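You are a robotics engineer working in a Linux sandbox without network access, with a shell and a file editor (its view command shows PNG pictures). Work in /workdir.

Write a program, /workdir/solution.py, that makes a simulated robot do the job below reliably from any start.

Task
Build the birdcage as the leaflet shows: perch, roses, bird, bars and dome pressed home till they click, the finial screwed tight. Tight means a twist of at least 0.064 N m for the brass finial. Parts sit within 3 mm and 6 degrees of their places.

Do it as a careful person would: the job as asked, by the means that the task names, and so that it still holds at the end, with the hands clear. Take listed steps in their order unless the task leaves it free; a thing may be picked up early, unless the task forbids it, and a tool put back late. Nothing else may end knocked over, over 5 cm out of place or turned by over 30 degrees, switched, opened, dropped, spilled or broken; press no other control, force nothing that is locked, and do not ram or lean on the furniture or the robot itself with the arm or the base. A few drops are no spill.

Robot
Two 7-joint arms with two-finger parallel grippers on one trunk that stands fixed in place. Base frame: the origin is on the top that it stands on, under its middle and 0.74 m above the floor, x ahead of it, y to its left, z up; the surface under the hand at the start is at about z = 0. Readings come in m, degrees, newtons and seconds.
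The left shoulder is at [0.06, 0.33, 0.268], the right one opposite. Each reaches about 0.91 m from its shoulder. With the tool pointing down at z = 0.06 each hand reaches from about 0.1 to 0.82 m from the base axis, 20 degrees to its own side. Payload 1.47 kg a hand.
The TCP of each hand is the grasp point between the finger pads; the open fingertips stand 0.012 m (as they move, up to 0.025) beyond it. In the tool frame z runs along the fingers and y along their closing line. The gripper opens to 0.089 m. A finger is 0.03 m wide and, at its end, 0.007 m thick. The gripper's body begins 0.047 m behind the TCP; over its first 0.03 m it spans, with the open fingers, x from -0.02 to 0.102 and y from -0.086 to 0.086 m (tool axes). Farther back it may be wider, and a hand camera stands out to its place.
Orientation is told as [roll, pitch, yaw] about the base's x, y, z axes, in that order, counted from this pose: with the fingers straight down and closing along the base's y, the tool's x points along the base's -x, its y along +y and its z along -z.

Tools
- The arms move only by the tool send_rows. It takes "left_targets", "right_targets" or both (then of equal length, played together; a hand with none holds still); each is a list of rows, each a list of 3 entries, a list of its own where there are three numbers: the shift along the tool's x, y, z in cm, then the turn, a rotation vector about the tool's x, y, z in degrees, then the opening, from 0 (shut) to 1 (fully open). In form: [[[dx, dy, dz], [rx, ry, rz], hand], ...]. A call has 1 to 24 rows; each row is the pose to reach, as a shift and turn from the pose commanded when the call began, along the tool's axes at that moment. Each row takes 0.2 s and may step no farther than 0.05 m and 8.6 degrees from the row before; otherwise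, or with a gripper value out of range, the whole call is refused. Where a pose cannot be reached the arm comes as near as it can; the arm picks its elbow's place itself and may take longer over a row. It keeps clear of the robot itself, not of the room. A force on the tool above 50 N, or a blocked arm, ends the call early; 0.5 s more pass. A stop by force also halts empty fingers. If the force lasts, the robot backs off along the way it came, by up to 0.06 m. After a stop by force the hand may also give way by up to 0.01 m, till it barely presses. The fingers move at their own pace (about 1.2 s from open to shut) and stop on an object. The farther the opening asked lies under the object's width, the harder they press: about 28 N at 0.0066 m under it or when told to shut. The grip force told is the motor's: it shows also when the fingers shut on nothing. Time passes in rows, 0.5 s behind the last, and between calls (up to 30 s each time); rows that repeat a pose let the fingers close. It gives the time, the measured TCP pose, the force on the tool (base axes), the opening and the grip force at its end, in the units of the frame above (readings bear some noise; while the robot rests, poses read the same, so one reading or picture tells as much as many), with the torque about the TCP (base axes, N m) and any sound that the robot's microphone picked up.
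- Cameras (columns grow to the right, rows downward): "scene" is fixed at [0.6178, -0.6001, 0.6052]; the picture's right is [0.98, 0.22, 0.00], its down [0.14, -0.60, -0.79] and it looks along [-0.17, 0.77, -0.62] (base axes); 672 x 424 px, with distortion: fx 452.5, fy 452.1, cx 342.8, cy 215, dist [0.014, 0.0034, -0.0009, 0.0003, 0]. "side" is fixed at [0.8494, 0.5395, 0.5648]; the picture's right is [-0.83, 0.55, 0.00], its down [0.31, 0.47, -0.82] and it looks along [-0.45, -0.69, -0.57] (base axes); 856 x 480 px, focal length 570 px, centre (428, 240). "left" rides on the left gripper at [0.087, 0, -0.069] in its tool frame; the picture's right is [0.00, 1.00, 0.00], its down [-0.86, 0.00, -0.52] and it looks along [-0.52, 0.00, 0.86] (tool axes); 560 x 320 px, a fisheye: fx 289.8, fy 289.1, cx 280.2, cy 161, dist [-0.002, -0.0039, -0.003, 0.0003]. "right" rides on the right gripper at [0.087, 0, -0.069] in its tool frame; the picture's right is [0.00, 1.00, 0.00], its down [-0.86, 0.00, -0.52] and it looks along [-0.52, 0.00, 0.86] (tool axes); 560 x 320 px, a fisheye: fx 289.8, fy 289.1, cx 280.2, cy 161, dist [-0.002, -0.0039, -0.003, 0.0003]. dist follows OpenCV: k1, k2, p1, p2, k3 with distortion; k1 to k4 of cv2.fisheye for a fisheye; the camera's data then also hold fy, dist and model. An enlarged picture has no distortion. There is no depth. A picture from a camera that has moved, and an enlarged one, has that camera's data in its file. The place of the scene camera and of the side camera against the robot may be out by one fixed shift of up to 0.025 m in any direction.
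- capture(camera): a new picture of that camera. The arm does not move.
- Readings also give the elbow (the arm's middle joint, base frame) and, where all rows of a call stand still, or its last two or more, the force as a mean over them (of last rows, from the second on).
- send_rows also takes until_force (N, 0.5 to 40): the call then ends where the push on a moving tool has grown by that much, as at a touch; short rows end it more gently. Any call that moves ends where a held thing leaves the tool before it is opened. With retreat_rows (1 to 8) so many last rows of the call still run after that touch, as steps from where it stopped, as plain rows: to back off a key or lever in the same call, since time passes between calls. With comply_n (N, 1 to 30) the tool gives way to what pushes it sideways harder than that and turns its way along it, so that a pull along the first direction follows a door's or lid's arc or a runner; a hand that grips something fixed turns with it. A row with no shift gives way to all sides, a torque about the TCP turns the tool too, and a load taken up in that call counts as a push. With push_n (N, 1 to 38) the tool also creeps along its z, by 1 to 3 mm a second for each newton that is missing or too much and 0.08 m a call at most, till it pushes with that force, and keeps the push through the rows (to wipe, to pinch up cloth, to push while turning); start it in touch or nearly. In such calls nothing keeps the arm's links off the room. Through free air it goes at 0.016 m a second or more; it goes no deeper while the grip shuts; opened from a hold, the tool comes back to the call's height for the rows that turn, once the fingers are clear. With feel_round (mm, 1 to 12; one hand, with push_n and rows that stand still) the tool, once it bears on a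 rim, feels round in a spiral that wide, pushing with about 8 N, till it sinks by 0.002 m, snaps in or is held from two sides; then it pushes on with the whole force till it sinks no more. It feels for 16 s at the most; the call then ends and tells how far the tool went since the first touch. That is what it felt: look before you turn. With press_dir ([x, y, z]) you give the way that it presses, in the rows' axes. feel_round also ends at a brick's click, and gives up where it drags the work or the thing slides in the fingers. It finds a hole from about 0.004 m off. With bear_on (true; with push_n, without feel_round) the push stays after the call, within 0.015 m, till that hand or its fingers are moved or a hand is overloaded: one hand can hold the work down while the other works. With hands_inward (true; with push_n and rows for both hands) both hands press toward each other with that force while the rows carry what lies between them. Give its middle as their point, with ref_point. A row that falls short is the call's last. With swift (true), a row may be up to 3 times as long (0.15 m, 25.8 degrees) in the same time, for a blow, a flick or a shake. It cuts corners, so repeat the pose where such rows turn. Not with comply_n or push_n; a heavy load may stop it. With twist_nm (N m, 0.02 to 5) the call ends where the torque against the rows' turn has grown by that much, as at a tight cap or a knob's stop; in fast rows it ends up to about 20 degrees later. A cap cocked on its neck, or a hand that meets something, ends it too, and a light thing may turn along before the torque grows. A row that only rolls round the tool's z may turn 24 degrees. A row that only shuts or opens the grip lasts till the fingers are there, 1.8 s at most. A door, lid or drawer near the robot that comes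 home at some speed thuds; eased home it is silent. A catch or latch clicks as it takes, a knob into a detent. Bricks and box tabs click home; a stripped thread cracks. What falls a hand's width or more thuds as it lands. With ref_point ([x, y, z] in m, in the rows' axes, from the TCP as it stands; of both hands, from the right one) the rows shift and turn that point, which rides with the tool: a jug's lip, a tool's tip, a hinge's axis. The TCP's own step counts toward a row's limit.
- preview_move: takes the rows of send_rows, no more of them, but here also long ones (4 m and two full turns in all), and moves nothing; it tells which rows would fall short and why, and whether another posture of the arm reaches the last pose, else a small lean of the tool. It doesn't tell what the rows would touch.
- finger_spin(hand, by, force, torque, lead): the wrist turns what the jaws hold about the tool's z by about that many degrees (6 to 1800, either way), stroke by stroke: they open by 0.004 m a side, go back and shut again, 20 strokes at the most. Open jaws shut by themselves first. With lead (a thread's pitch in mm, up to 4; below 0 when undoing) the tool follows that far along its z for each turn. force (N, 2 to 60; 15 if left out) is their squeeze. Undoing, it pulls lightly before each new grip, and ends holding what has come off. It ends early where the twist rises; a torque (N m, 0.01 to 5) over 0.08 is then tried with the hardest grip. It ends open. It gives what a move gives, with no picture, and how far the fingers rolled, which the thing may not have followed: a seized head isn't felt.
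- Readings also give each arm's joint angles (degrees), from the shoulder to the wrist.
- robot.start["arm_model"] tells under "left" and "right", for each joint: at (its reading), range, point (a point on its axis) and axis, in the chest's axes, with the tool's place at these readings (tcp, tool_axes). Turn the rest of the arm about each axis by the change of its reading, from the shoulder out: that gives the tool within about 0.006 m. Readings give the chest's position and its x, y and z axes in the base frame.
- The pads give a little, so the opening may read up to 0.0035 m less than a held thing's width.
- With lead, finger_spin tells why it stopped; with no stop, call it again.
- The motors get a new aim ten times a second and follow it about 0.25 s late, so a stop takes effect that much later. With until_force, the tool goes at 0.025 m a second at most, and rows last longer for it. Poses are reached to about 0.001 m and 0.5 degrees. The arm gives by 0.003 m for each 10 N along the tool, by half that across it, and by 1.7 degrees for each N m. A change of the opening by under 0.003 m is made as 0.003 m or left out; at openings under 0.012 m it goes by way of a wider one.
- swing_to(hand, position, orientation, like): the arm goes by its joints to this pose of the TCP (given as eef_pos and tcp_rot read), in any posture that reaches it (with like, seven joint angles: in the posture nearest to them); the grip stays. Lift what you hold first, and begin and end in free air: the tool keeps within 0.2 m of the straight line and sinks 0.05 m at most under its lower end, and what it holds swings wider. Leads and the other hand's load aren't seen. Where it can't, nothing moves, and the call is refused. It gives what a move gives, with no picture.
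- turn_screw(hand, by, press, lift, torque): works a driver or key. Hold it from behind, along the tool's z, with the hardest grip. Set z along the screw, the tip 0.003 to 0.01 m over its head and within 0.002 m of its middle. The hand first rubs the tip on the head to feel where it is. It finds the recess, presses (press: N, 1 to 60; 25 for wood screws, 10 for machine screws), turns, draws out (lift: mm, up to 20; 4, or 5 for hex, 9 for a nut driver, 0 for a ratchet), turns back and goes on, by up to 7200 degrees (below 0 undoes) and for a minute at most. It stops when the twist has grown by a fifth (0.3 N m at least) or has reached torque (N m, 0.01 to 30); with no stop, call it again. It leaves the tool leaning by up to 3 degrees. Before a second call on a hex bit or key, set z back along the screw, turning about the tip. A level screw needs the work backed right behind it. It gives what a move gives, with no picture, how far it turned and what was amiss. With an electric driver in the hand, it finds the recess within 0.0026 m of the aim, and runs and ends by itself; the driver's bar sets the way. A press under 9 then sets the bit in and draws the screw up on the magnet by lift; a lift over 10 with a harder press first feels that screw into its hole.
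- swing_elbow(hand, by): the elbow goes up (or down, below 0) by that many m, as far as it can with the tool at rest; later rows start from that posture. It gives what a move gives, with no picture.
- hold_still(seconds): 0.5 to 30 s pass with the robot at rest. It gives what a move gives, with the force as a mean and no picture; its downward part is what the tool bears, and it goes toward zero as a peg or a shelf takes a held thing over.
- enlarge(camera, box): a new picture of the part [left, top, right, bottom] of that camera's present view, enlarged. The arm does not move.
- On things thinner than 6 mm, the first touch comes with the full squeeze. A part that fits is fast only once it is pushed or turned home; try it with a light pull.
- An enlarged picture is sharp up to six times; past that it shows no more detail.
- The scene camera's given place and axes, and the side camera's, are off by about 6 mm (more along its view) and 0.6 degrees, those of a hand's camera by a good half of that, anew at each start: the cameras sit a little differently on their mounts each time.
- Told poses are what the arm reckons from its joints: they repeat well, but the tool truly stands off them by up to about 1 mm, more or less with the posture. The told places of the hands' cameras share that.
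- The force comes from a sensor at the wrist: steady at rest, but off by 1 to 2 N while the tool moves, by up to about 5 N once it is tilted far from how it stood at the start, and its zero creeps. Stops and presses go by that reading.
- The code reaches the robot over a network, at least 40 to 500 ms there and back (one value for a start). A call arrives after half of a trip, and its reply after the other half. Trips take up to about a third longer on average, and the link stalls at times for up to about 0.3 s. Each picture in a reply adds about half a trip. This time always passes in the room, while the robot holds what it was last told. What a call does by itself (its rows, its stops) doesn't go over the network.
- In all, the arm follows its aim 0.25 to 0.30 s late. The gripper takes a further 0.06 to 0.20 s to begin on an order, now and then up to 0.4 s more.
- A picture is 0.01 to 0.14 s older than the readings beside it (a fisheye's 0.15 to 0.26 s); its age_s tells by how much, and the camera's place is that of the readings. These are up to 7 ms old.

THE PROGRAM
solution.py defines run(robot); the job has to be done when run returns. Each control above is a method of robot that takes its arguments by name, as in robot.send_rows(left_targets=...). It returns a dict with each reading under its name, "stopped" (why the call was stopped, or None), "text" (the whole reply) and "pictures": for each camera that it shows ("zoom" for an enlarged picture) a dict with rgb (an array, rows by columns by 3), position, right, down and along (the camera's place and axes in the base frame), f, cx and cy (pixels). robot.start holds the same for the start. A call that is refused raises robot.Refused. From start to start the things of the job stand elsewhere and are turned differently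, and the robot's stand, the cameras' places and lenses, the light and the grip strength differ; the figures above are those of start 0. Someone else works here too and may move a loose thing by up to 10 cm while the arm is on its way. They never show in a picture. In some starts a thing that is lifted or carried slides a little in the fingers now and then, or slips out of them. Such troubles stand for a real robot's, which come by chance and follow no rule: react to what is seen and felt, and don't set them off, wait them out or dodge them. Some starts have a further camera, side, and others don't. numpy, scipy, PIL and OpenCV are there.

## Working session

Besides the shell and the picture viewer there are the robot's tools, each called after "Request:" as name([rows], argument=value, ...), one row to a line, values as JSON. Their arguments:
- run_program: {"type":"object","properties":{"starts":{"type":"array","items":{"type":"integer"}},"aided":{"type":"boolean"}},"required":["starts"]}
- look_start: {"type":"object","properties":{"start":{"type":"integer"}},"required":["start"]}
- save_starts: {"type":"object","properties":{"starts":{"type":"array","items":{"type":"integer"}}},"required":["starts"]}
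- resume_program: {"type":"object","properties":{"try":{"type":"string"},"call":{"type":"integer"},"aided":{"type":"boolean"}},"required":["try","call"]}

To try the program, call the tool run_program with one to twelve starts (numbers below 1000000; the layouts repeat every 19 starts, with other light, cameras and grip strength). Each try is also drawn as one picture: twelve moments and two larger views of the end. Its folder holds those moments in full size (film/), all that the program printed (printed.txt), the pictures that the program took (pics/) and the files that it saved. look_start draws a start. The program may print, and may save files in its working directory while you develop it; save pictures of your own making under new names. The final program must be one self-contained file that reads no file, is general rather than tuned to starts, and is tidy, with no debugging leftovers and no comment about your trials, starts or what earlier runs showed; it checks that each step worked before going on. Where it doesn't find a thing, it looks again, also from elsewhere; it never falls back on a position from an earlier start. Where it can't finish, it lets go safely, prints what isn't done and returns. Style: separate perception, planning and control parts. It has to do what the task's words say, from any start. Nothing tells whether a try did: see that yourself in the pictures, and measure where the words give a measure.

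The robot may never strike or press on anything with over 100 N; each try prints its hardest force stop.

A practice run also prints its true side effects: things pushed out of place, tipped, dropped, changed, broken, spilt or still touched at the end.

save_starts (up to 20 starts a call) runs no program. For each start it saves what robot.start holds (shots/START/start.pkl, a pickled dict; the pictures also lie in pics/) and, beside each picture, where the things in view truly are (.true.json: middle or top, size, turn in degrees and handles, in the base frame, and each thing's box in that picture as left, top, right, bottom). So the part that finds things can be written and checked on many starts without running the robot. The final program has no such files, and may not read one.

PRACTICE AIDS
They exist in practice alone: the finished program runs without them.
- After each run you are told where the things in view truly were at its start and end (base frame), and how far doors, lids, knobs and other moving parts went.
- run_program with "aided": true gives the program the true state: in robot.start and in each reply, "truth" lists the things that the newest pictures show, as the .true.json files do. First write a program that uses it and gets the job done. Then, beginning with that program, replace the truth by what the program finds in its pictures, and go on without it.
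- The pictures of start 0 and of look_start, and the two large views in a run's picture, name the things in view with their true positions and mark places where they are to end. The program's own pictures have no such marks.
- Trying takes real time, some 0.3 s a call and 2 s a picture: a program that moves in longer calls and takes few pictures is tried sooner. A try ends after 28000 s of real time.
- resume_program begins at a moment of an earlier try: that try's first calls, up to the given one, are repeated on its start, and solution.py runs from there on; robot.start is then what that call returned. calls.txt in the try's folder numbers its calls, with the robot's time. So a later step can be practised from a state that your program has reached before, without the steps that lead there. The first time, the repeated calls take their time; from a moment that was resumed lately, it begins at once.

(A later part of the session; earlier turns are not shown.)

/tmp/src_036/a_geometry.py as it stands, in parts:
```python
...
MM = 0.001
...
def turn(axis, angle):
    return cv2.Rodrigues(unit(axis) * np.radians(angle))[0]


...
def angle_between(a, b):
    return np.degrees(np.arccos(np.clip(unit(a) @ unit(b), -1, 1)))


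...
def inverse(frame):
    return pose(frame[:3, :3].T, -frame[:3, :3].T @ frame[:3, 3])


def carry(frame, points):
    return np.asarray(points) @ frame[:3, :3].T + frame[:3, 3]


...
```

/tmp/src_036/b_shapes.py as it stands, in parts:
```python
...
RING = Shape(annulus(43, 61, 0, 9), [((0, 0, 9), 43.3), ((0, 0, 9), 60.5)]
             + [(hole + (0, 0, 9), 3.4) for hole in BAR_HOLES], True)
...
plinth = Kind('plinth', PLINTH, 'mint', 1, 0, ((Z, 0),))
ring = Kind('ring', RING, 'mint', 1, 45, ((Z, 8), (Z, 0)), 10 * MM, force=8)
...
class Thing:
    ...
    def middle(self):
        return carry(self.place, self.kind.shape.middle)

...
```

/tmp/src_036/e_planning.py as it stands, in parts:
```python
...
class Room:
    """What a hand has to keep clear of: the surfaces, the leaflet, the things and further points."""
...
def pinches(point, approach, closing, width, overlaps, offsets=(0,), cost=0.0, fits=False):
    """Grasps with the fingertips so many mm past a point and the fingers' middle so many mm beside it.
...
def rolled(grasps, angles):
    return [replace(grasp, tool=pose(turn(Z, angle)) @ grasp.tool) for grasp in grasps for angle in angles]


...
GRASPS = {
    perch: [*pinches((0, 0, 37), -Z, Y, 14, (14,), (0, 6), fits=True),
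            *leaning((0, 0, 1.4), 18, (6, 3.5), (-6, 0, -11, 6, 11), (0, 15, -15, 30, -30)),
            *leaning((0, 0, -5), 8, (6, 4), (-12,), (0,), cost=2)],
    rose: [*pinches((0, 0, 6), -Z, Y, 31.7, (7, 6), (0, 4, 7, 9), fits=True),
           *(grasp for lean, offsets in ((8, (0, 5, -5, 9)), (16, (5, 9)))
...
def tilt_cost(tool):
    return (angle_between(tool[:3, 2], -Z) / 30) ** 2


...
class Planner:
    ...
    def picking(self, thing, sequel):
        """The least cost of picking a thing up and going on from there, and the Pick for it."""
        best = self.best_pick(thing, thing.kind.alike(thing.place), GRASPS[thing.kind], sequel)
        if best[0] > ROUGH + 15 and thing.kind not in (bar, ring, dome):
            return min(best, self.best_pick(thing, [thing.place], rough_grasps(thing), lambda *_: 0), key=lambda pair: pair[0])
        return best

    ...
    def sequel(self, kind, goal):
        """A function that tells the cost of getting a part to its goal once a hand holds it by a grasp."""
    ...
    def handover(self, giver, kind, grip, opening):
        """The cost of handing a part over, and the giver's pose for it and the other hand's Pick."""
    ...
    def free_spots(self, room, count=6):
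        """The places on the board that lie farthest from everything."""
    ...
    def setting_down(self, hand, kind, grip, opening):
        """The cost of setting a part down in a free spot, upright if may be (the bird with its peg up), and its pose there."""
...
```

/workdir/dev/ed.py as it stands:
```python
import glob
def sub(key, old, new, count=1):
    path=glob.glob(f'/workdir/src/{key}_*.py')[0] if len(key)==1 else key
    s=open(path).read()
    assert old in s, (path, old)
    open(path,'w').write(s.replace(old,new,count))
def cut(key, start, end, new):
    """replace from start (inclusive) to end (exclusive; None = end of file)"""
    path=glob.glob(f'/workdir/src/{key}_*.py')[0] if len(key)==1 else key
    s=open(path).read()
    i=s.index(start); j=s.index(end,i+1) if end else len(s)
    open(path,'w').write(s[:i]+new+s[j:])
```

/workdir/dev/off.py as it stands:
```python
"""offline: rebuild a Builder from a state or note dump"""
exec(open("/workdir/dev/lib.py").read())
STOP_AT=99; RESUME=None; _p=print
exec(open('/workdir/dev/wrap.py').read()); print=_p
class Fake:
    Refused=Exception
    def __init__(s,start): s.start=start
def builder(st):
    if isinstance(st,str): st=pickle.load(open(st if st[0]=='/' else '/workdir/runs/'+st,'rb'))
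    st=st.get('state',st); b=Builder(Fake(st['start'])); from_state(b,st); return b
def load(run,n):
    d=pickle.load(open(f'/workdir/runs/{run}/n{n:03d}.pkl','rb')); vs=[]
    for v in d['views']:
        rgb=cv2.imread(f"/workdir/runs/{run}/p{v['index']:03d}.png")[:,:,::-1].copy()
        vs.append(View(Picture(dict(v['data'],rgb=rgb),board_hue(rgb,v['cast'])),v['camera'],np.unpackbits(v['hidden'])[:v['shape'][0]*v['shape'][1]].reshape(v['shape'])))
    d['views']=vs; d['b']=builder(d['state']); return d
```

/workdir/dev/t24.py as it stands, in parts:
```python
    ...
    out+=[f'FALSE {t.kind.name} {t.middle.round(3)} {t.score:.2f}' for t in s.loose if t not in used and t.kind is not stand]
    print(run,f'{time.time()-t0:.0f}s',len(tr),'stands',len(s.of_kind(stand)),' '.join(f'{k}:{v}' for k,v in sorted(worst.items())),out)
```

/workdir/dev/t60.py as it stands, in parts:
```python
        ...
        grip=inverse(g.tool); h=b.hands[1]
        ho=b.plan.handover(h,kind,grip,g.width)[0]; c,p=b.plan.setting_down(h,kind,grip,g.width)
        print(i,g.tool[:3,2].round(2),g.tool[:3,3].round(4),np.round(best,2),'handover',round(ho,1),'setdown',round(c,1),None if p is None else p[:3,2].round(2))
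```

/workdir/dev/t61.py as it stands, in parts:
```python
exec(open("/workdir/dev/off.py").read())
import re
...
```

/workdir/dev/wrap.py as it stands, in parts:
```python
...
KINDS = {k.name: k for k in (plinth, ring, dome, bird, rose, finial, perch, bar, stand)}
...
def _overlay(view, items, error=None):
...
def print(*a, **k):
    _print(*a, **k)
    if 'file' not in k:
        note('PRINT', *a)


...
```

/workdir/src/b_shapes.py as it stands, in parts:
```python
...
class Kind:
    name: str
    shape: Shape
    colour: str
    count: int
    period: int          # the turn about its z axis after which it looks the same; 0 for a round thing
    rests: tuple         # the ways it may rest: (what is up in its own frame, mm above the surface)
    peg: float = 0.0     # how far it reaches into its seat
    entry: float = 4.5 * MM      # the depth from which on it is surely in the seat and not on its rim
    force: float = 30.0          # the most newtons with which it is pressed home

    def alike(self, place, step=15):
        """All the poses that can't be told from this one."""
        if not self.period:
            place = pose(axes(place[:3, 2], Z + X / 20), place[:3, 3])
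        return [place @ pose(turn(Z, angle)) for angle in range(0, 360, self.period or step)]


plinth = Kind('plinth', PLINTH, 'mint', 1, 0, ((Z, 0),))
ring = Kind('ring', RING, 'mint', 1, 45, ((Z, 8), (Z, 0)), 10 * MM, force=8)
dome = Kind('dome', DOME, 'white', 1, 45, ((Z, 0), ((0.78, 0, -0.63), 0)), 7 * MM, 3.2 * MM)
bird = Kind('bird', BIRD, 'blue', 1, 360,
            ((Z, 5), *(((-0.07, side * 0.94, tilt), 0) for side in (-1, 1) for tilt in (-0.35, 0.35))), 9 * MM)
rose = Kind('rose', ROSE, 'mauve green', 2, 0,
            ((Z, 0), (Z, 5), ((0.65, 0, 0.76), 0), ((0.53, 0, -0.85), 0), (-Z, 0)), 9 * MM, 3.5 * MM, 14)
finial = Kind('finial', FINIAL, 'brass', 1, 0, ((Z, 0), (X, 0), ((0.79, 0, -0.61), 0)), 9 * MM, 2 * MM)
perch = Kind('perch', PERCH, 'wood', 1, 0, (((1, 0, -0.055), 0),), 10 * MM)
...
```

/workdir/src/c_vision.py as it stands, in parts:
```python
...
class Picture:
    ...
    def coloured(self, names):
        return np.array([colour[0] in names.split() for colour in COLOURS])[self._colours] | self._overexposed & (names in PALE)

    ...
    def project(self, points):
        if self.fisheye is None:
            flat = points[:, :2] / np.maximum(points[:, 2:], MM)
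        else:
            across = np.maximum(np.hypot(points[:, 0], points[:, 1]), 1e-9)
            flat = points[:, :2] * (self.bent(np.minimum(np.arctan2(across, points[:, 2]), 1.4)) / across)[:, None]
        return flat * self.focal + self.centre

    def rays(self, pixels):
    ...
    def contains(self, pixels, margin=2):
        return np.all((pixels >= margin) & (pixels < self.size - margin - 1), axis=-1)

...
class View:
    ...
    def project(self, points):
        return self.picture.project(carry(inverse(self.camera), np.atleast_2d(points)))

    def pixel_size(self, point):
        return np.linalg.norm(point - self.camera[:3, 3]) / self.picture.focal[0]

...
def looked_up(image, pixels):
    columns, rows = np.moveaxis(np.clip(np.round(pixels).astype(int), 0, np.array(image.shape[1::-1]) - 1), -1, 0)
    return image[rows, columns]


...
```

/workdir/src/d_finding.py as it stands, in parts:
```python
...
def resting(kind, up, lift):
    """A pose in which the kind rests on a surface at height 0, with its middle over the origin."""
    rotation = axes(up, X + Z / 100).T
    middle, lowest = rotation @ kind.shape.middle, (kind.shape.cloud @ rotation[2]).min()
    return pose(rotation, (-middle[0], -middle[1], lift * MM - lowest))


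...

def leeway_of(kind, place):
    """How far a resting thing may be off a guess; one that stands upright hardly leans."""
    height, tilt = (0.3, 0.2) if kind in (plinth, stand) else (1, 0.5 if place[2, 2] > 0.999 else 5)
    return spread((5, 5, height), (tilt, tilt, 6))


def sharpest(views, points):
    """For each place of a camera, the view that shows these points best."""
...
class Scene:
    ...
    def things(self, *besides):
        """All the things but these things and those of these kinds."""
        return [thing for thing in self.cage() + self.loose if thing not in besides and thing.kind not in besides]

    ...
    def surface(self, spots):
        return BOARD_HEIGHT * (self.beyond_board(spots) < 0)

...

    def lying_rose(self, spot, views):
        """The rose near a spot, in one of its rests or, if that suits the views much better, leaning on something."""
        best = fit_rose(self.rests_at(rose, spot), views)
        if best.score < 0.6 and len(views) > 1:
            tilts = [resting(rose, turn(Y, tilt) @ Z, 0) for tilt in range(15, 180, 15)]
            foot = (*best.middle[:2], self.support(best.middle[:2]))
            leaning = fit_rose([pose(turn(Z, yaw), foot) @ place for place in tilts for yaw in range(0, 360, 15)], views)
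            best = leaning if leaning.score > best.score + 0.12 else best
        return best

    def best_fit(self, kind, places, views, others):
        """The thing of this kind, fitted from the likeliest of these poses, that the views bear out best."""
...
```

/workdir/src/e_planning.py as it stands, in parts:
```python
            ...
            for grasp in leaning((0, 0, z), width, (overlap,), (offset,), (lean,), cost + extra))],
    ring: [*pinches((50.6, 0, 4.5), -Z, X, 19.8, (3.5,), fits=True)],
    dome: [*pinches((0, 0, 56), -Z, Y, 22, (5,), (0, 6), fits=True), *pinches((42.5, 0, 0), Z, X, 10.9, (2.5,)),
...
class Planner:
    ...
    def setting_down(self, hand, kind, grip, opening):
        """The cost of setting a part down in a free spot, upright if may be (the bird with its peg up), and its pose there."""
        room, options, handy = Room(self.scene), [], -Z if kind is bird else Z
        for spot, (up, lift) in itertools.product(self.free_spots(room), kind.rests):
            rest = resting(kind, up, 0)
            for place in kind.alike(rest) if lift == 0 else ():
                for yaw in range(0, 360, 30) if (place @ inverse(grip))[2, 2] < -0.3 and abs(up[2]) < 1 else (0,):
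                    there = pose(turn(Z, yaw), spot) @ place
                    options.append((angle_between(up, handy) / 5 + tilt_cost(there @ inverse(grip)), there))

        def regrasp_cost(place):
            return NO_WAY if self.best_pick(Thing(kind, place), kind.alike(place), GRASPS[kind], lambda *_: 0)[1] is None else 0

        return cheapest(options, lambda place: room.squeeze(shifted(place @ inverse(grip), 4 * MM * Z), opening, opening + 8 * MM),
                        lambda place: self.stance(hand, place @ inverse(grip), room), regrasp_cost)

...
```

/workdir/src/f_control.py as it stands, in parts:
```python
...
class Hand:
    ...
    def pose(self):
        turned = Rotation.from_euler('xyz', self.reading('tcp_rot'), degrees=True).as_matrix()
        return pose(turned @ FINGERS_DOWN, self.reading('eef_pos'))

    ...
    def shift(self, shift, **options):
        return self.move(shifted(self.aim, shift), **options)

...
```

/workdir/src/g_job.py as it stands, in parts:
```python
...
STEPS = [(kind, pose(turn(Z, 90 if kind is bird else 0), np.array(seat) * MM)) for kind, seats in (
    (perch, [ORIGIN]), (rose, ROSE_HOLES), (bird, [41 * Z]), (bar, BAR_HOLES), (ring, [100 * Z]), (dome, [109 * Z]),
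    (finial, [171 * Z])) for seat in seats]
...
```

```bash
cd /workdir && grep -l "truly" -r runs/035_start116 2>/dev/null | head; python3 - <<'E'
import cv2,numpy as np,pickle,re
rows=[]
for r in (116,117,120,122,131):
    log=open(f'/workdir/runs/035_start{r}/log.txt').read()
    i=log.index('No ring'); n=int(re.findall(r'survey \[(\d+)\]',log[:i])[-1]); print(r,n,re.findall(r'.*DROP ring.*',log))
    d=pickle.load(open(f'/workdir/runs/035_start{r}/n{n:03d}.pkl','rb'))
    ims=[]
    for k in (0,3,9,12):
        v=d['views'][k]; im=cv2.imread(f"/workdir/runs/035_start{r}/p{v['index']:03d}.png")
        c=np.linalg.inv(v['camera'])@np.r_[0.38,d['state']['plinth'][1][1,3],0.07,1]
        a=np.hypot(c[0],c[1]); u=np.array([280,161])+290*np.arctan2(a,c[2])*c[:2]/a
        M=np.array([[1.3,0,170-1.3*u[0]],[0,1.3,130-1.3*u[1]]])
        ims.append(cv2.warpAffine(im,M,(340,260),flags=cv2.INTER_CUBIC))
    rows.append(np.hstack(ims))
cv2.imwrite('/workdir/v/a.png',np.vstack(rows))
E
```

```text
116 79 ['1019 1831.2   344 DROP ring [ 0.416  -0.0331  0.2342] [ 0.  0. -1.]']
117 71 [' 956 1609.2   153 DROP ring [ 0.3422 -0.0412  0.1671] [ 0.0068  0.0072 -1.    ]']
120 64 [' 850 1299.8   111 DROP ring [ 0.3699 -0.0572  0.2279] [ 0.  0. -1.]']
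122 63 [' 818 1321.9   110 DROP ring [ 0.3314 -0.05    0.1674] [ 0.0069  0.0019 -1.    ]']
131 78 ['1028 1975.2   140 DROP ring [0.3816 0.0446 0.1667] [-0.0253  0.017  -0.9995]']
```

View /workdir/v/a.png

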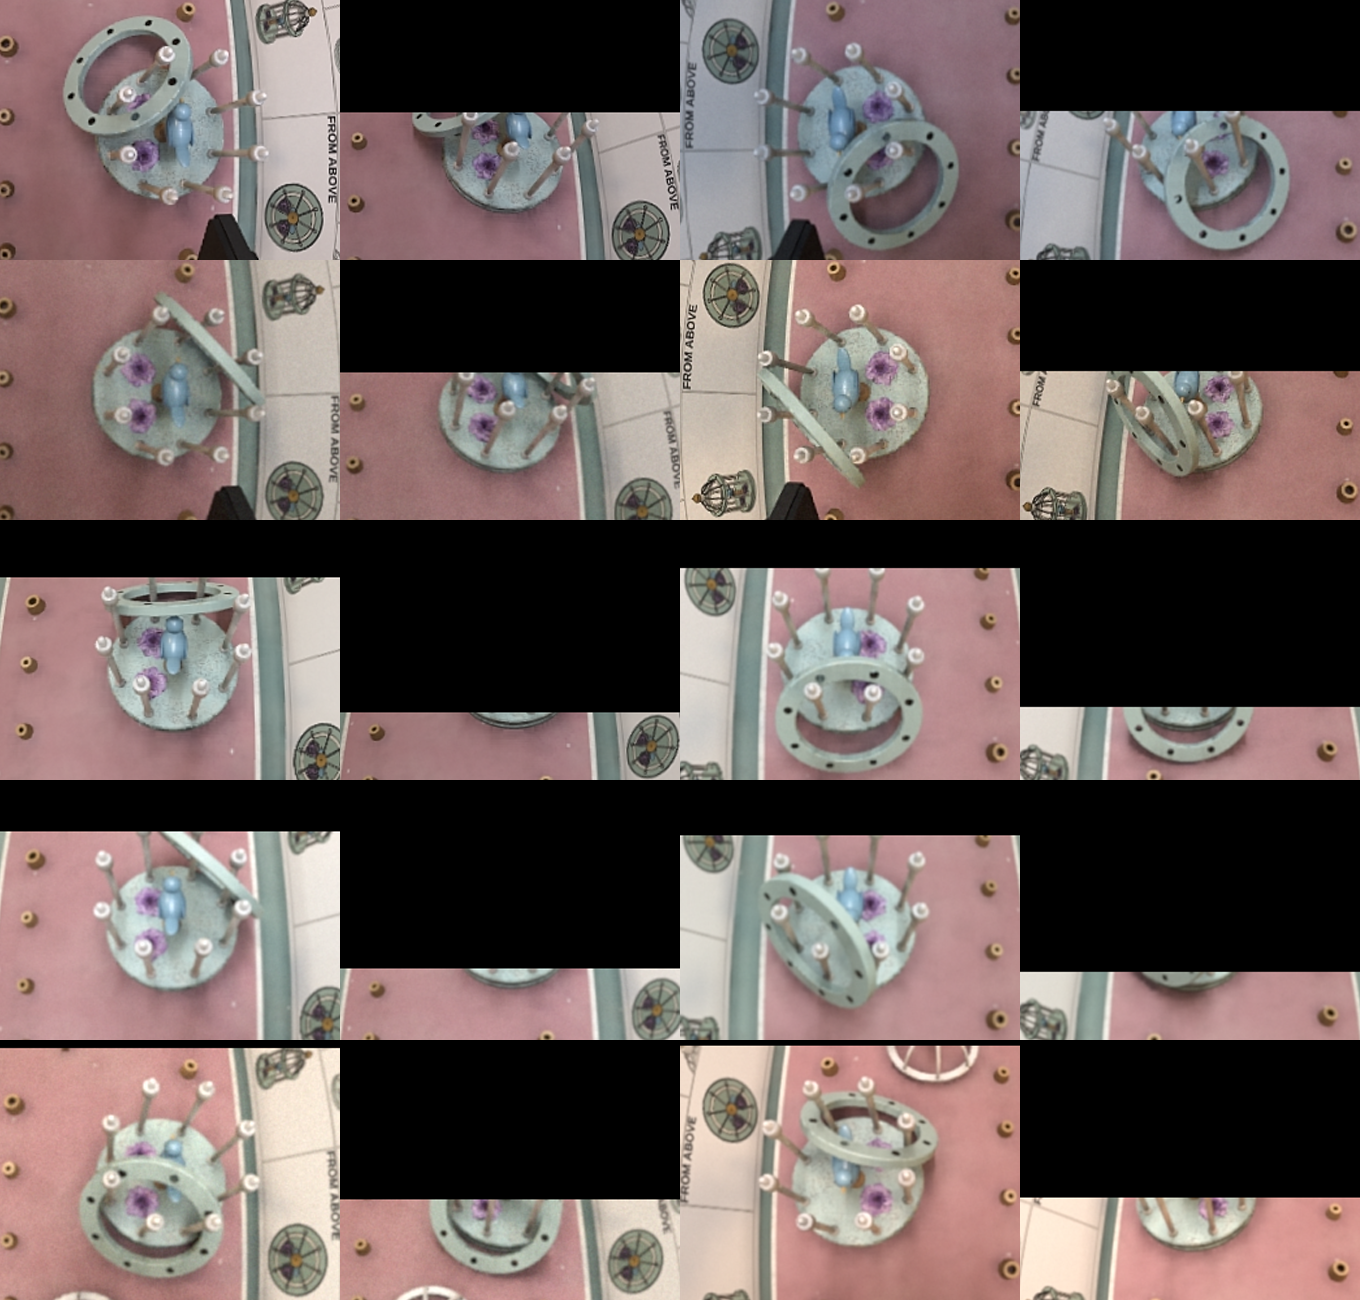

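```bash
cd /workdir && rm -rf /tmp/src_042 && cp -r src /tmp/src_042 && PYTHONPATH=dev python3 - <<'E'
from ed import *
sub('b','''    rests: tuple         # the ways it may rest: (what is up in its own frame, mm above the surface)''',
'''    rests: tuple         # the ways it may rest, the handiest first: (what is up in its own frame, mm above the surface)''')
sub('b','''            ((Z, 5), *(((-0.07, side * 0.94, tilt), 0) for side in (-1, 1) for tilt in (-0.35, 0.35))), 9 * MM)''',
'''            (*(((-0.07, side * 0.94, tilt), 0) for tilt in (-0.35, 0.35) for side in (-1, 1)), (Z, 5)), 9 * MM)''')
sub('b','''            ((Z, 0), (Z, 5), ((0.65, 0, 0.76), 0), ((0.53, 0, -0.85), 0), (-Z, 0)), 9 * MM, 3.5 * MM, 14)''',
'''            ((Z, 0), ((0.65, 0, 0.76), 0), (Z, 5), ((0.53, 0, -0.85), 0), (-Z, 0)), 9 * MM, 3.5 * MM, 14)''')
sub('b','''((Z, 0), (X, 0), ((0.79, 0, -0.61), 0)), 9 * MM, 2 * MM)''','''((Z, 0), ((0.79, 0, -0.61), 0), (X, 0)), 9 * MM, 2 * MM)''')
sub('b','''((Z, 8), (Z, 0)), 10 * MM, force=8)''','''((Z, 0), (Z, 8)), 10 * MM, force=8)''')
sub('e','''        """The cost of setting a part down in a free spot, upright if may be (the bird with its peg up), and its pose there."""
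        room, options, handy = Room(self.scene), [], -Z if kind is bird else Z
        for spot, (up, lift) in itertools.product(self.free_spots(room), kind.rests):''',
'''        """The cost of setting a part down in a free spot, as handily as may be, and its pose there."""
        room, options = Room(self.scene), []
        for spot, (rank, (up, lift)) in itertools.product(self.free_spots(room), enumerate(kind.rests)):''')
sub('e','''options.append((angle_between(up, handy) / 5 + tilt_cost(there @ inverse(grip)), there))''','''options.append((9 * rank + tilt_cost(there @ inverse(grip)), there))''')
E
cat > dev/t62.py <<'E'
"""dead-end test: every kind from every rest, by the planner alone"""
exec(open("/workdir/dev/off.py").read())
states={'perch':55,'rose':118,'bird':244,'bar':308,'ring':726,'dome':763,'finial':808}
for name in sys.argv[1:]:
  kind=KINDS[name]
  for up,lift in kind.rests:
    if lift: continue
    for spot,yaw in (((0.5,-0.12),40),((0.3,0.33),200)):
        b=builder(f'042_start150/state_{states[name]:04d}.pkl'); assert STEPS[len(b.scene.built)][0] is kind
        s=b.scene; s.loose=[t for t in s.loose if t.kind is not kind and np.linalg.norm(t.middle[:2]-spot)>0.07+t.kind.shape.radius]
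        goal=s.plinth.place@STEPS[len(s.built)][1]
        t=Thing(kind,pose(turn(Z,yaw),(*spot,s.surface(np.array(spot))))@resting(kind,up,0)); trace=[]; t0=time.time()
        for _ in range(4):
            s.loose.append(t); c,p=b.plan.picking(t,b.plan.sequel(kind,goal)); s.loose.remove(t)
            if p is None: trace.append('NO PICK'); break
            g=p.grasp; trace.append(f"{p.hand.name[0]}{'R' if g.rough else GRASPS[kind].index(g)}({c:.0f})")
            if g.fits: trace.append('fits'); break
            grip=inverse(g.tool)
            if not g.rough and b.plan.handover(p.hand,kind,grip,g.width)[1]: trace.append('handover'); break
            _,place=b.plan.setting_down(p.hand,kind,grip,g.width)
            if place is None: trace.append('NO SETDOWN'); break
            trace.append(f'down z={place[2,2]:.2f}'); t=Thing(kind,place)
        else: trace.append('LOOP')
        print(name,np.round(up,2),spot,' '.join(trace),f'{time.time()-t0:.0f}s',flush=True)
E
./L 042_start150 | grep -a ' step ' | awk '{print $1,$5}' | tr '\n' ' '; (python3 dev/t62.py finial bird dome > /tmp/a.txt 2>&1 &) ; python3 dev/t62.py rose perch bar ring; sleep 20; cat /tmp/a.txt
```

```text
0 0 55 0 118 1 183 2 244 3 308 4 358 5 407 6 460 7 516 8 568 9 623 10 675 11 726 12 763 13 808 14 rose [0. 0. 1.] (0.5, -0.12) r1(1) fits 0s
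rose [0. 0. 1.] (0.3, 0.33) l4(4) fits 1s
rose [0.65 0.   0.76] (0.5, -0.12) l12(5) fits 1s
rose [0.65 0.   0.76] (0.3, 0.33) lR(84) down z=1.00 l0(1) fits 6s
rose [ 0.53  0.   -0.85] (0.5, -0.12) l34(16) handover 84s
rose [ 0.53  0.   -0.85] (0.3, 0.33) l39(15) handover 12s
rose [-0. -0. -1.] (0.5, -0.12) r35(13) handover 49s
rose [-0. -0. -1.] (0.3, 0.33) l34(15) handover 68s
perch [ 1.    0.   -0.06] (0.5, -0.12) r4(13) handover 2s
perch [ 1.    0.   -0.06] (0.3, 0.33) lR(62) down z=-0.05 l4(13) handover 6s
bar [1. 0. 0.] (0.5, -0.12) r2(13) handover 1s
bar [1. 0. 0.] (0.3, 0.33) l65(24) handover 5s
ring [0. 0. 1.] (0.5, -0.12) NO PICK 0s
ring [0. 0. 1.] (0.3, 0.33) NO PICK 0s
finial [0. 0. 1.] (0.5, -0.12) r1(1) fits 0s
finial [0. 0. 1.] (0.3, 0.33) lR(64) down z=1.00 l1(1) fits 6s
finial [ 0.79  0.   -0.61] (0.5, -0.12) r18(15) handover 9s
finial [ 0.79  0.   -0.61] (0.3, 0.33) lR(65) down z=-0.61 l18(16) handover 13s
finial [1. 0. 0.] (0.5, -0.12) r26(43) down z=-0.61 r18(16) handover 39s
finial [1. 0. 0.] (0.3, 0.33) lR(64) down z=0.00 l32(43) down z=-0.61 l18(15) handover 42s
bird [-0.07 -0.94 -0.35] (0.5, -0.12) r48(13) handover 1s
bird [-0.07 -0.94 -0.35] (0.3, 0.33) l23(14) handover 1s
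bird [-0.07  0.94 -0.35] (0.5, -0.12) r12(13) handover 1s
bird [-0.07  0.94 -0.35] (0.3, 0.33) lR(65) down z=-0.35 l12(13) handover 1s
bird [-0.07 -0.94  0.35] (0.5, -0.12) r107(38) down z=-0.35 r24(13) handover 2s
bird [-0.07 -0.94  0.35] (0.3, 0.33) lR(62) down z=0.35 l107(38) down z=-0.35 l24(13) handover 3s
bird [-0.07  0.94  0.35] (0.5, -0.12) r111(47) down z=-0.35 r12(14) handover 3s
bird [-0.07  0.94  0.35] (0.3, 0.33) l110(47) down z=-0.35 l12(13) handover 4s
dome [0. 0. 1.] (0.5, -0.12) r1(0) fits 0s
dome [0. 0. 1.] (0.3, 0.33) l1(2) fits 0s
dome [ 0.78  0.   -0.63] (0.5, -0.12) l5(18) handover 11s
dome [ 0.78  0.   -0.63] (0.3, 0.33) l4(16) handover 15s
```

```bash
cd /workdir && PYTHONPATH=dev python3 - <<'E'
from ed import *
sub('e','''    ring: [*pinches((50.6, 0, 4.5), -Z, X, 19.8, (3.5,), fits=True)],''',
'''    ring: [*pinches((50.6, 0, 4.5), -Z, X, 19.8, (3.5, 2.2), fits=True),
           *rolled([grasp for lean in (0, 30, -30, 60, -60) for grasp in pinches(
               (52, 0, 4.5), turn(Z, lean) @ -X, Z, 9, (6, 1), (0, 9, -9), abs(lean) / 40)], (0, 15, 30))],''')
sub('d','''    def lying_rose(self, spot, views):''','''    def hooked(self):
        """Groups of poses in which the ring may hang round some of the bars, lie on them or lean on them."""
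        for yaw in range(0, 360, 30):
            yield [self.plinth.place @ pose(turn(Z, yaw + aside)) @ pose(turn(Y, tilt), np.array([outward, 0, height]) * MM)
                   for aside in (0, 15) for tilt in range(10, 90, 10) for outward in range(25, 110, 15)
                   for height in np.arange(61 * np.sin(np.radians(tilt)) - 17, 115, 25) if outward + height < 150]

    def lying_rose(self, spot, views):''')
E
cat > dev/t63.py <<'E'
exec(open("/workdir/dev/off.py").read())
cases={116:79,117:71,120:64,122:63,131:78}
rows=[]
for r in map(int,sys.argv[1:]):
    d=load(f'035_start{r}',cases[r]); s=d['b'].scene; t0=time.time()
    found=[s.best_fit(ring,g,d['views'],s.things()) for g in s.hooked()]
    print(r,len(next(s.hooked())),np.round([t.score for t in found],2),round(time.time()-t0))
    t=max(found,key=lambda t:t.score); print('   ',carry(inverse(s.plinth.place),t.middle)/MM,t.place[:3,2],angle_between(t.place[:3,2],Z))
    pickle.dump(t.place,open(f'/tmp/ring{r}.pkl','wb'))
    vs=sorted(sharpest(d['views'],t.cloud),key=lambda v:v.pixel_size(t.middle))[:3]; ims=[]
    for v in vs:
        u=v.project(t.middle)[0]; k=v.pixel_size(t.middle)/0.0005
        ims.append(cv2.warpAffine(_overlay(v,[(RING,t.place)]),np.array([[k,0,170-k*u[0]],[0,k,150-k*u[1]]]),(340,300)))
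    rows.append(np.hstack(ims+[0*ims[0]]*(3-len(ims))))
cv2.imwrite(f'/workdir/v/r{sys.argv[1]}.png',np.vstack(rows))
E
(python3 dev/t63.py 116 117 120 > /tmp/a.txt 2>&1 &); python3 dev/t63.py 122 131; sleep 25; cat /tmp/a.txt
```

```text
122 290 [0.06 0.11 0.13 0.17 0.13 0.19 0.89 0.29 0.2  0.24 0.16 0.07] 15
    [-94.2603  -0.1981  41.9064] [-0.9481  0.0036  0.3181] 71.4527762591487
131 290 [0.13 0.11 0.18 0.15 0.1  0.04 0.49 0.07 0.07 0.08 0.08 0.03] 24
    [-48.0871  -9.2624  93.1888] [-0.9374  0.0175  0.3479] 69.64081176446601
```

```bash
cd /workdir && sleep 15; cat /tmp/a.txt; python3 -c "
import cv2,numpy as np
cv2.imwrite('v/a.png',np.vstack([cv2.imread('v/r116.png'),cv2.imread('v/r122.png')]))"
```

```text
116 290 [0.06 0.12 0.1  0.07 0.08 0.09 0.72 0.02 0.06 0.14 0.51 0.07] 27
    [-70.7693  -3.0704  38.0938] [-0.8767 -0.0219  0.4805] 61.28122358642775
117 290 [0.12 0.13 0.13 0.09 0.09 0.07 0.8  0.61 0.18 0.15 0.16 0.19] 25
    [-77.8204   3.2457  38.3503] [-0.8728 -0.0002  0.4881] 60.78435564787044
120 290 [0.09 0.17 0.11 0.13 0.09 0.07 0.06 0.09 0.22 0.25 0.2  0.13] 15
    [  5.0059 -60.1842  40.0454] [ 0.1914 -0.8835  0.4276] 64.68329353764106
```

View /workdir/v/a.png

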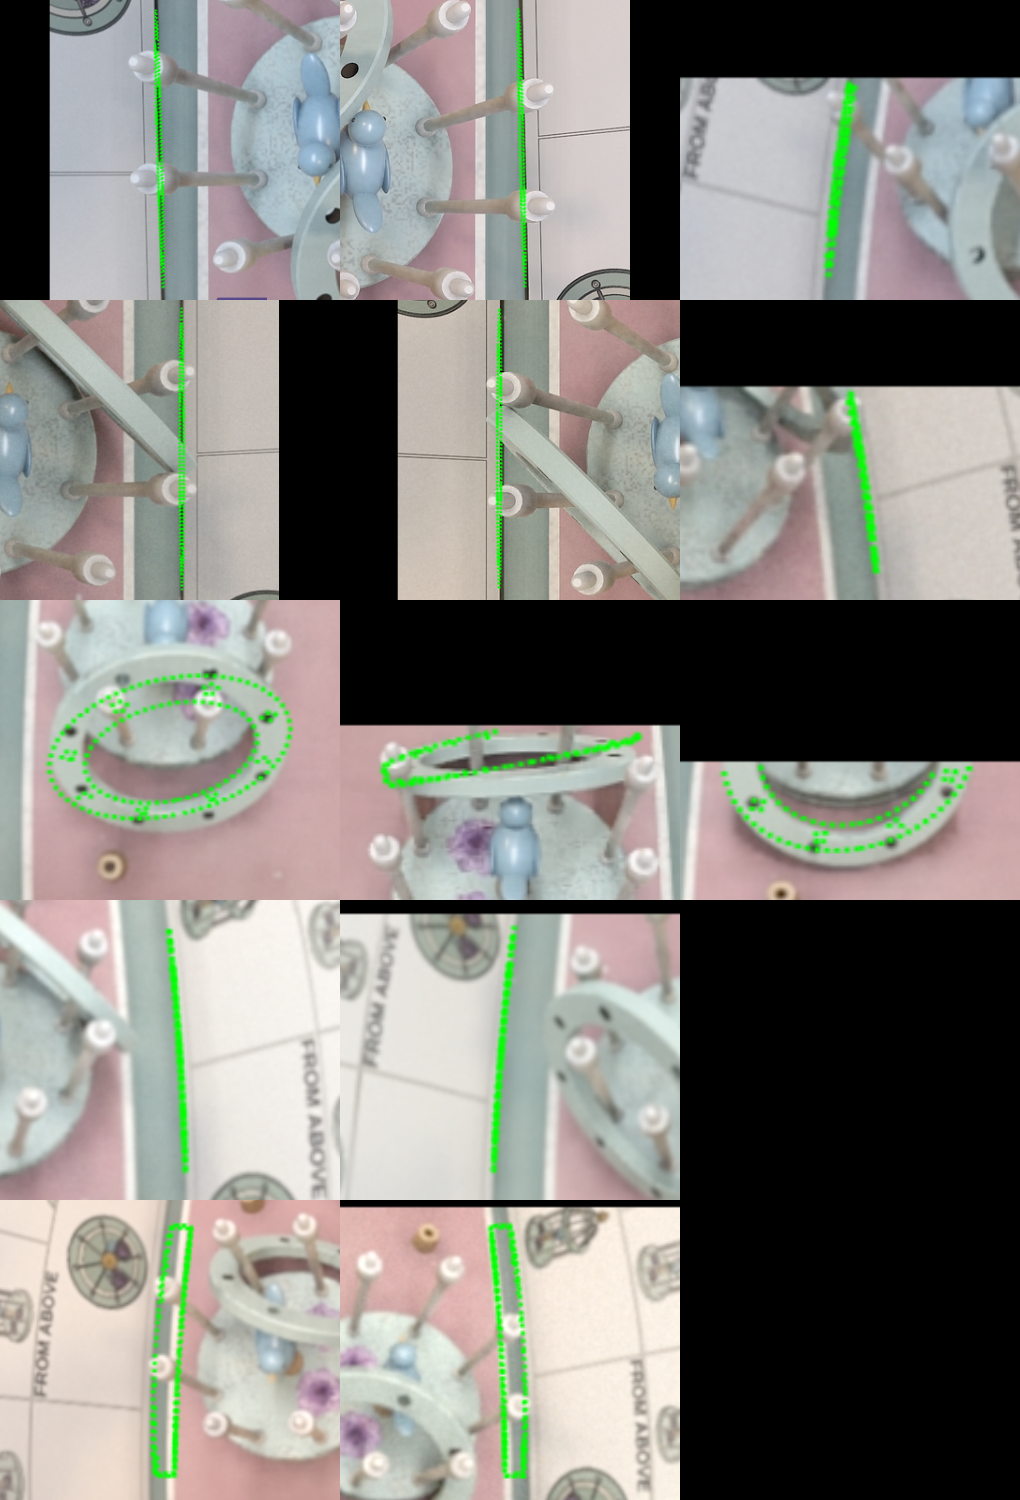

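```bash
cd /workdir && PYTHONPATH=dev python3 - <<'E'
from ed import *
cut('d','    def hooked(self):','    def lying_rose(self, spot, views):','')
sub('d','''def leeway_of(kind, place):''','''def dark_spots(view, size):
    """The pixels at which a view, of this pixel size, shows what may be holes in the ring."""
    lightness, window = view.picture.smooth[..., 0], (int(12 * MM / size) | 1,) * 2
    dark = lightness < 0.7 * cv2.morphologyEx(lightness, cv2.MORPH_CLOSE, np.ones(window))
    _, _, boxes, spots = cv2.connectedComponentsWithStats(np.uint8(dark))
    on_green = looked_up(cv2.blur(np.float32(view.picture.coloured(ring.colour) | dark), window), spots) > 0.6
    return spots[on_green & (np.abs(boxes[:, 2:4].max(1) * size - 7 * MM) < 4.5 * MM)]


def slanting_rings(point, views):
    """The ring's likeliest poses near a point, at any slant: those that lay most of its holes on dark spots."""
    holes, places, sightings = np.array([centre for centre, _ in RING.rings[2:]]), [], []
    for view in views:
        size = view.pixel_size(point)
        spots = dark_spots(view, size)
        spots = spots[np.linalg.norm(spots - view.project(point), axis=1) * size < 0.2]
        near = np.linalg.norm(spots[:, None] - spots, axis=2) * size < 0.06
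        sightings += [(view, cKDTree(spots), size)] if len(spots) else []
        for triple in itertools.permutations(range(len(spots)), 3):
            if near[triple[:2]] and near[triple[1:]]:
                _, turns, shifts = cv2.solveP3P(holes[:3], view.picture.rays(spots[list(triple)])[:, :2].copy(), np.eye(3), None, cv2.SOLVEPNP_AP3P)
                local = [pose(cv2.Rodrigues(turned)[0], shift.ravel()) for turned, shift in zip(turns, shifts)]
                places += [view.camera @ place for place in local if inverse(place)[2, 3] > 0]

    def on_spots(place):
        return sum(np.exp(-(tree.query(view.project(carry(place, holes)))[0] * size / (4 * MM)) ** 2).sum() for view, tree, size in sightings)

    places = sorted((place for place in places if 0 < place[2, 3] < 0.16), key=on_spots, reverse=True)
    print(len(places), [len(tree.data) for _, tree, _ in sightings], np.round([on_spots(p) for p in places[:30]], 1))
    return [place if place[2, 2] > 0 else place @ OVERTURNED for place in places[:12]]


def leeway_of(kind, place):''')
sub('b','''RIB = [''','''OVERTURNED = pose(turn(X, 180), 2 * RING.middle)      # the ring in its own room, with its other face up
RIB = [''')
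E
python3 - <<'E'
s=open('/workdir/dev/t63.py').read()
s=s.replace("found=[s.best_fit(ring,g,d['views'],s.things()) for g in s.hooked()]","P=s.plinth.place[:3,3]+0.04*Z; G=slanting_rings(P,[v for v in d['views'] if v.picture.contains(v.project(P),-60).all()]); print(time.time()-t0); found=[s.best_fit(ring,g,d['views'],s.things()) for g in [G]]").replace("len(next(s.hooked())),","")
open('/workdir/dev/t63.py','w').write(s)
E
python3 dev/t63.py 116 117 120 122 131
```

```text
786 [19, 19, 9, 22, 25, 11] [38.  37.8 36.2 36.2 36.2 36.  35.8 35.7 35.5 35.4 35.3 35.2 35.  34.6 34.5 34.5 34.5 34.2 33.8 33.7 33.7 33.4 33.2 33.1 32.8 32.7 32.2 32.2 32.  31.6]
0.5562272071838379
116 [0.54] 1
    [ 39.6289 -49.7449  32.1074] [ 0.5589 -0.3939  0.7297] 43.137654240682345
346 [13, 7, 8, 11, 16, 6] [11.8  8.2  8.1  8.1  7.2  7.1  7.1  7.1  7.1  6.9  6.9  6.8  6.7  6.6  6.5  6.5  6.4  6.4  6.4  6.3  6.3  6.3  6.2  6.2  6.2  6.2  6.2  6.2  6.1  6.1]
0.2677011489868164
117 [0.35] 1
    [-32.4375 -18.7253  42.9173] [-0.7008 -0.6599  0.2709] 74.28176545615095
470 [14, 3, 7, 8, 15, 18, 10, 6] [23.2 23.  22.9 22.9 22.8 22.7 22.3 22.3 22.1 21.9 21.4 21.2 20.9 19.8 19.5 19.  13.9 13.1 12.4 10.   9.2  9.2  9.2  9.1  9.1  8.9  8.6  8.6  8.6  8.5]
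0.43028783798217773
120 [0.53] 1
    [  4.1879 -58.2623  32.7401] [ 0.0619 -0.7658  0.6401] 50.19848954409727
152 [5, 4, 2, 11, 13, 9] [16.8 16.7 16.6 16.5 16.4 16.4 16.3 16.1 16.1 16.  16.  15.7 13.8 10.6 10.3  9.7  9.7  9.7  9.1  9.1  9.   9.   8.9  8.6  8.6  8.6  8.6  8.5  8.5  8.5]
0.15254449844360352
122 [0.56] 0
    [-27.3392 -34.798   59.5628] [-0.6712 -0.6583  0.3408] 70.07533411108315
1154 [15, 27, 6, 11, 22, 3] [27.3 27.3 27.1 26.8 26.3 26.1 26.1 25.8 25.7 25.4 23.5 23.3 22.5 22.3 21.8 21.1 20.8 20.4 19.6 19.4 18.8 14.6 14.  13.9 10.8  9.9  9.7  8.9  8.8  8.6]
0.6668787002563477
131 [0.55] 1
    [15.5054 42.0563 31.5258] [0.2722 0.6645 0.696 ] 45.89353887591792
```

```bash
cd /workdir && python3 -c "
import cv2,numpy as np
a=cv2.imread('v/r116.png');cv2.imwrite('v/a.png',cv2.resize(a,None,fx=.9,fy=.9))"
```

```text
(no output)
```

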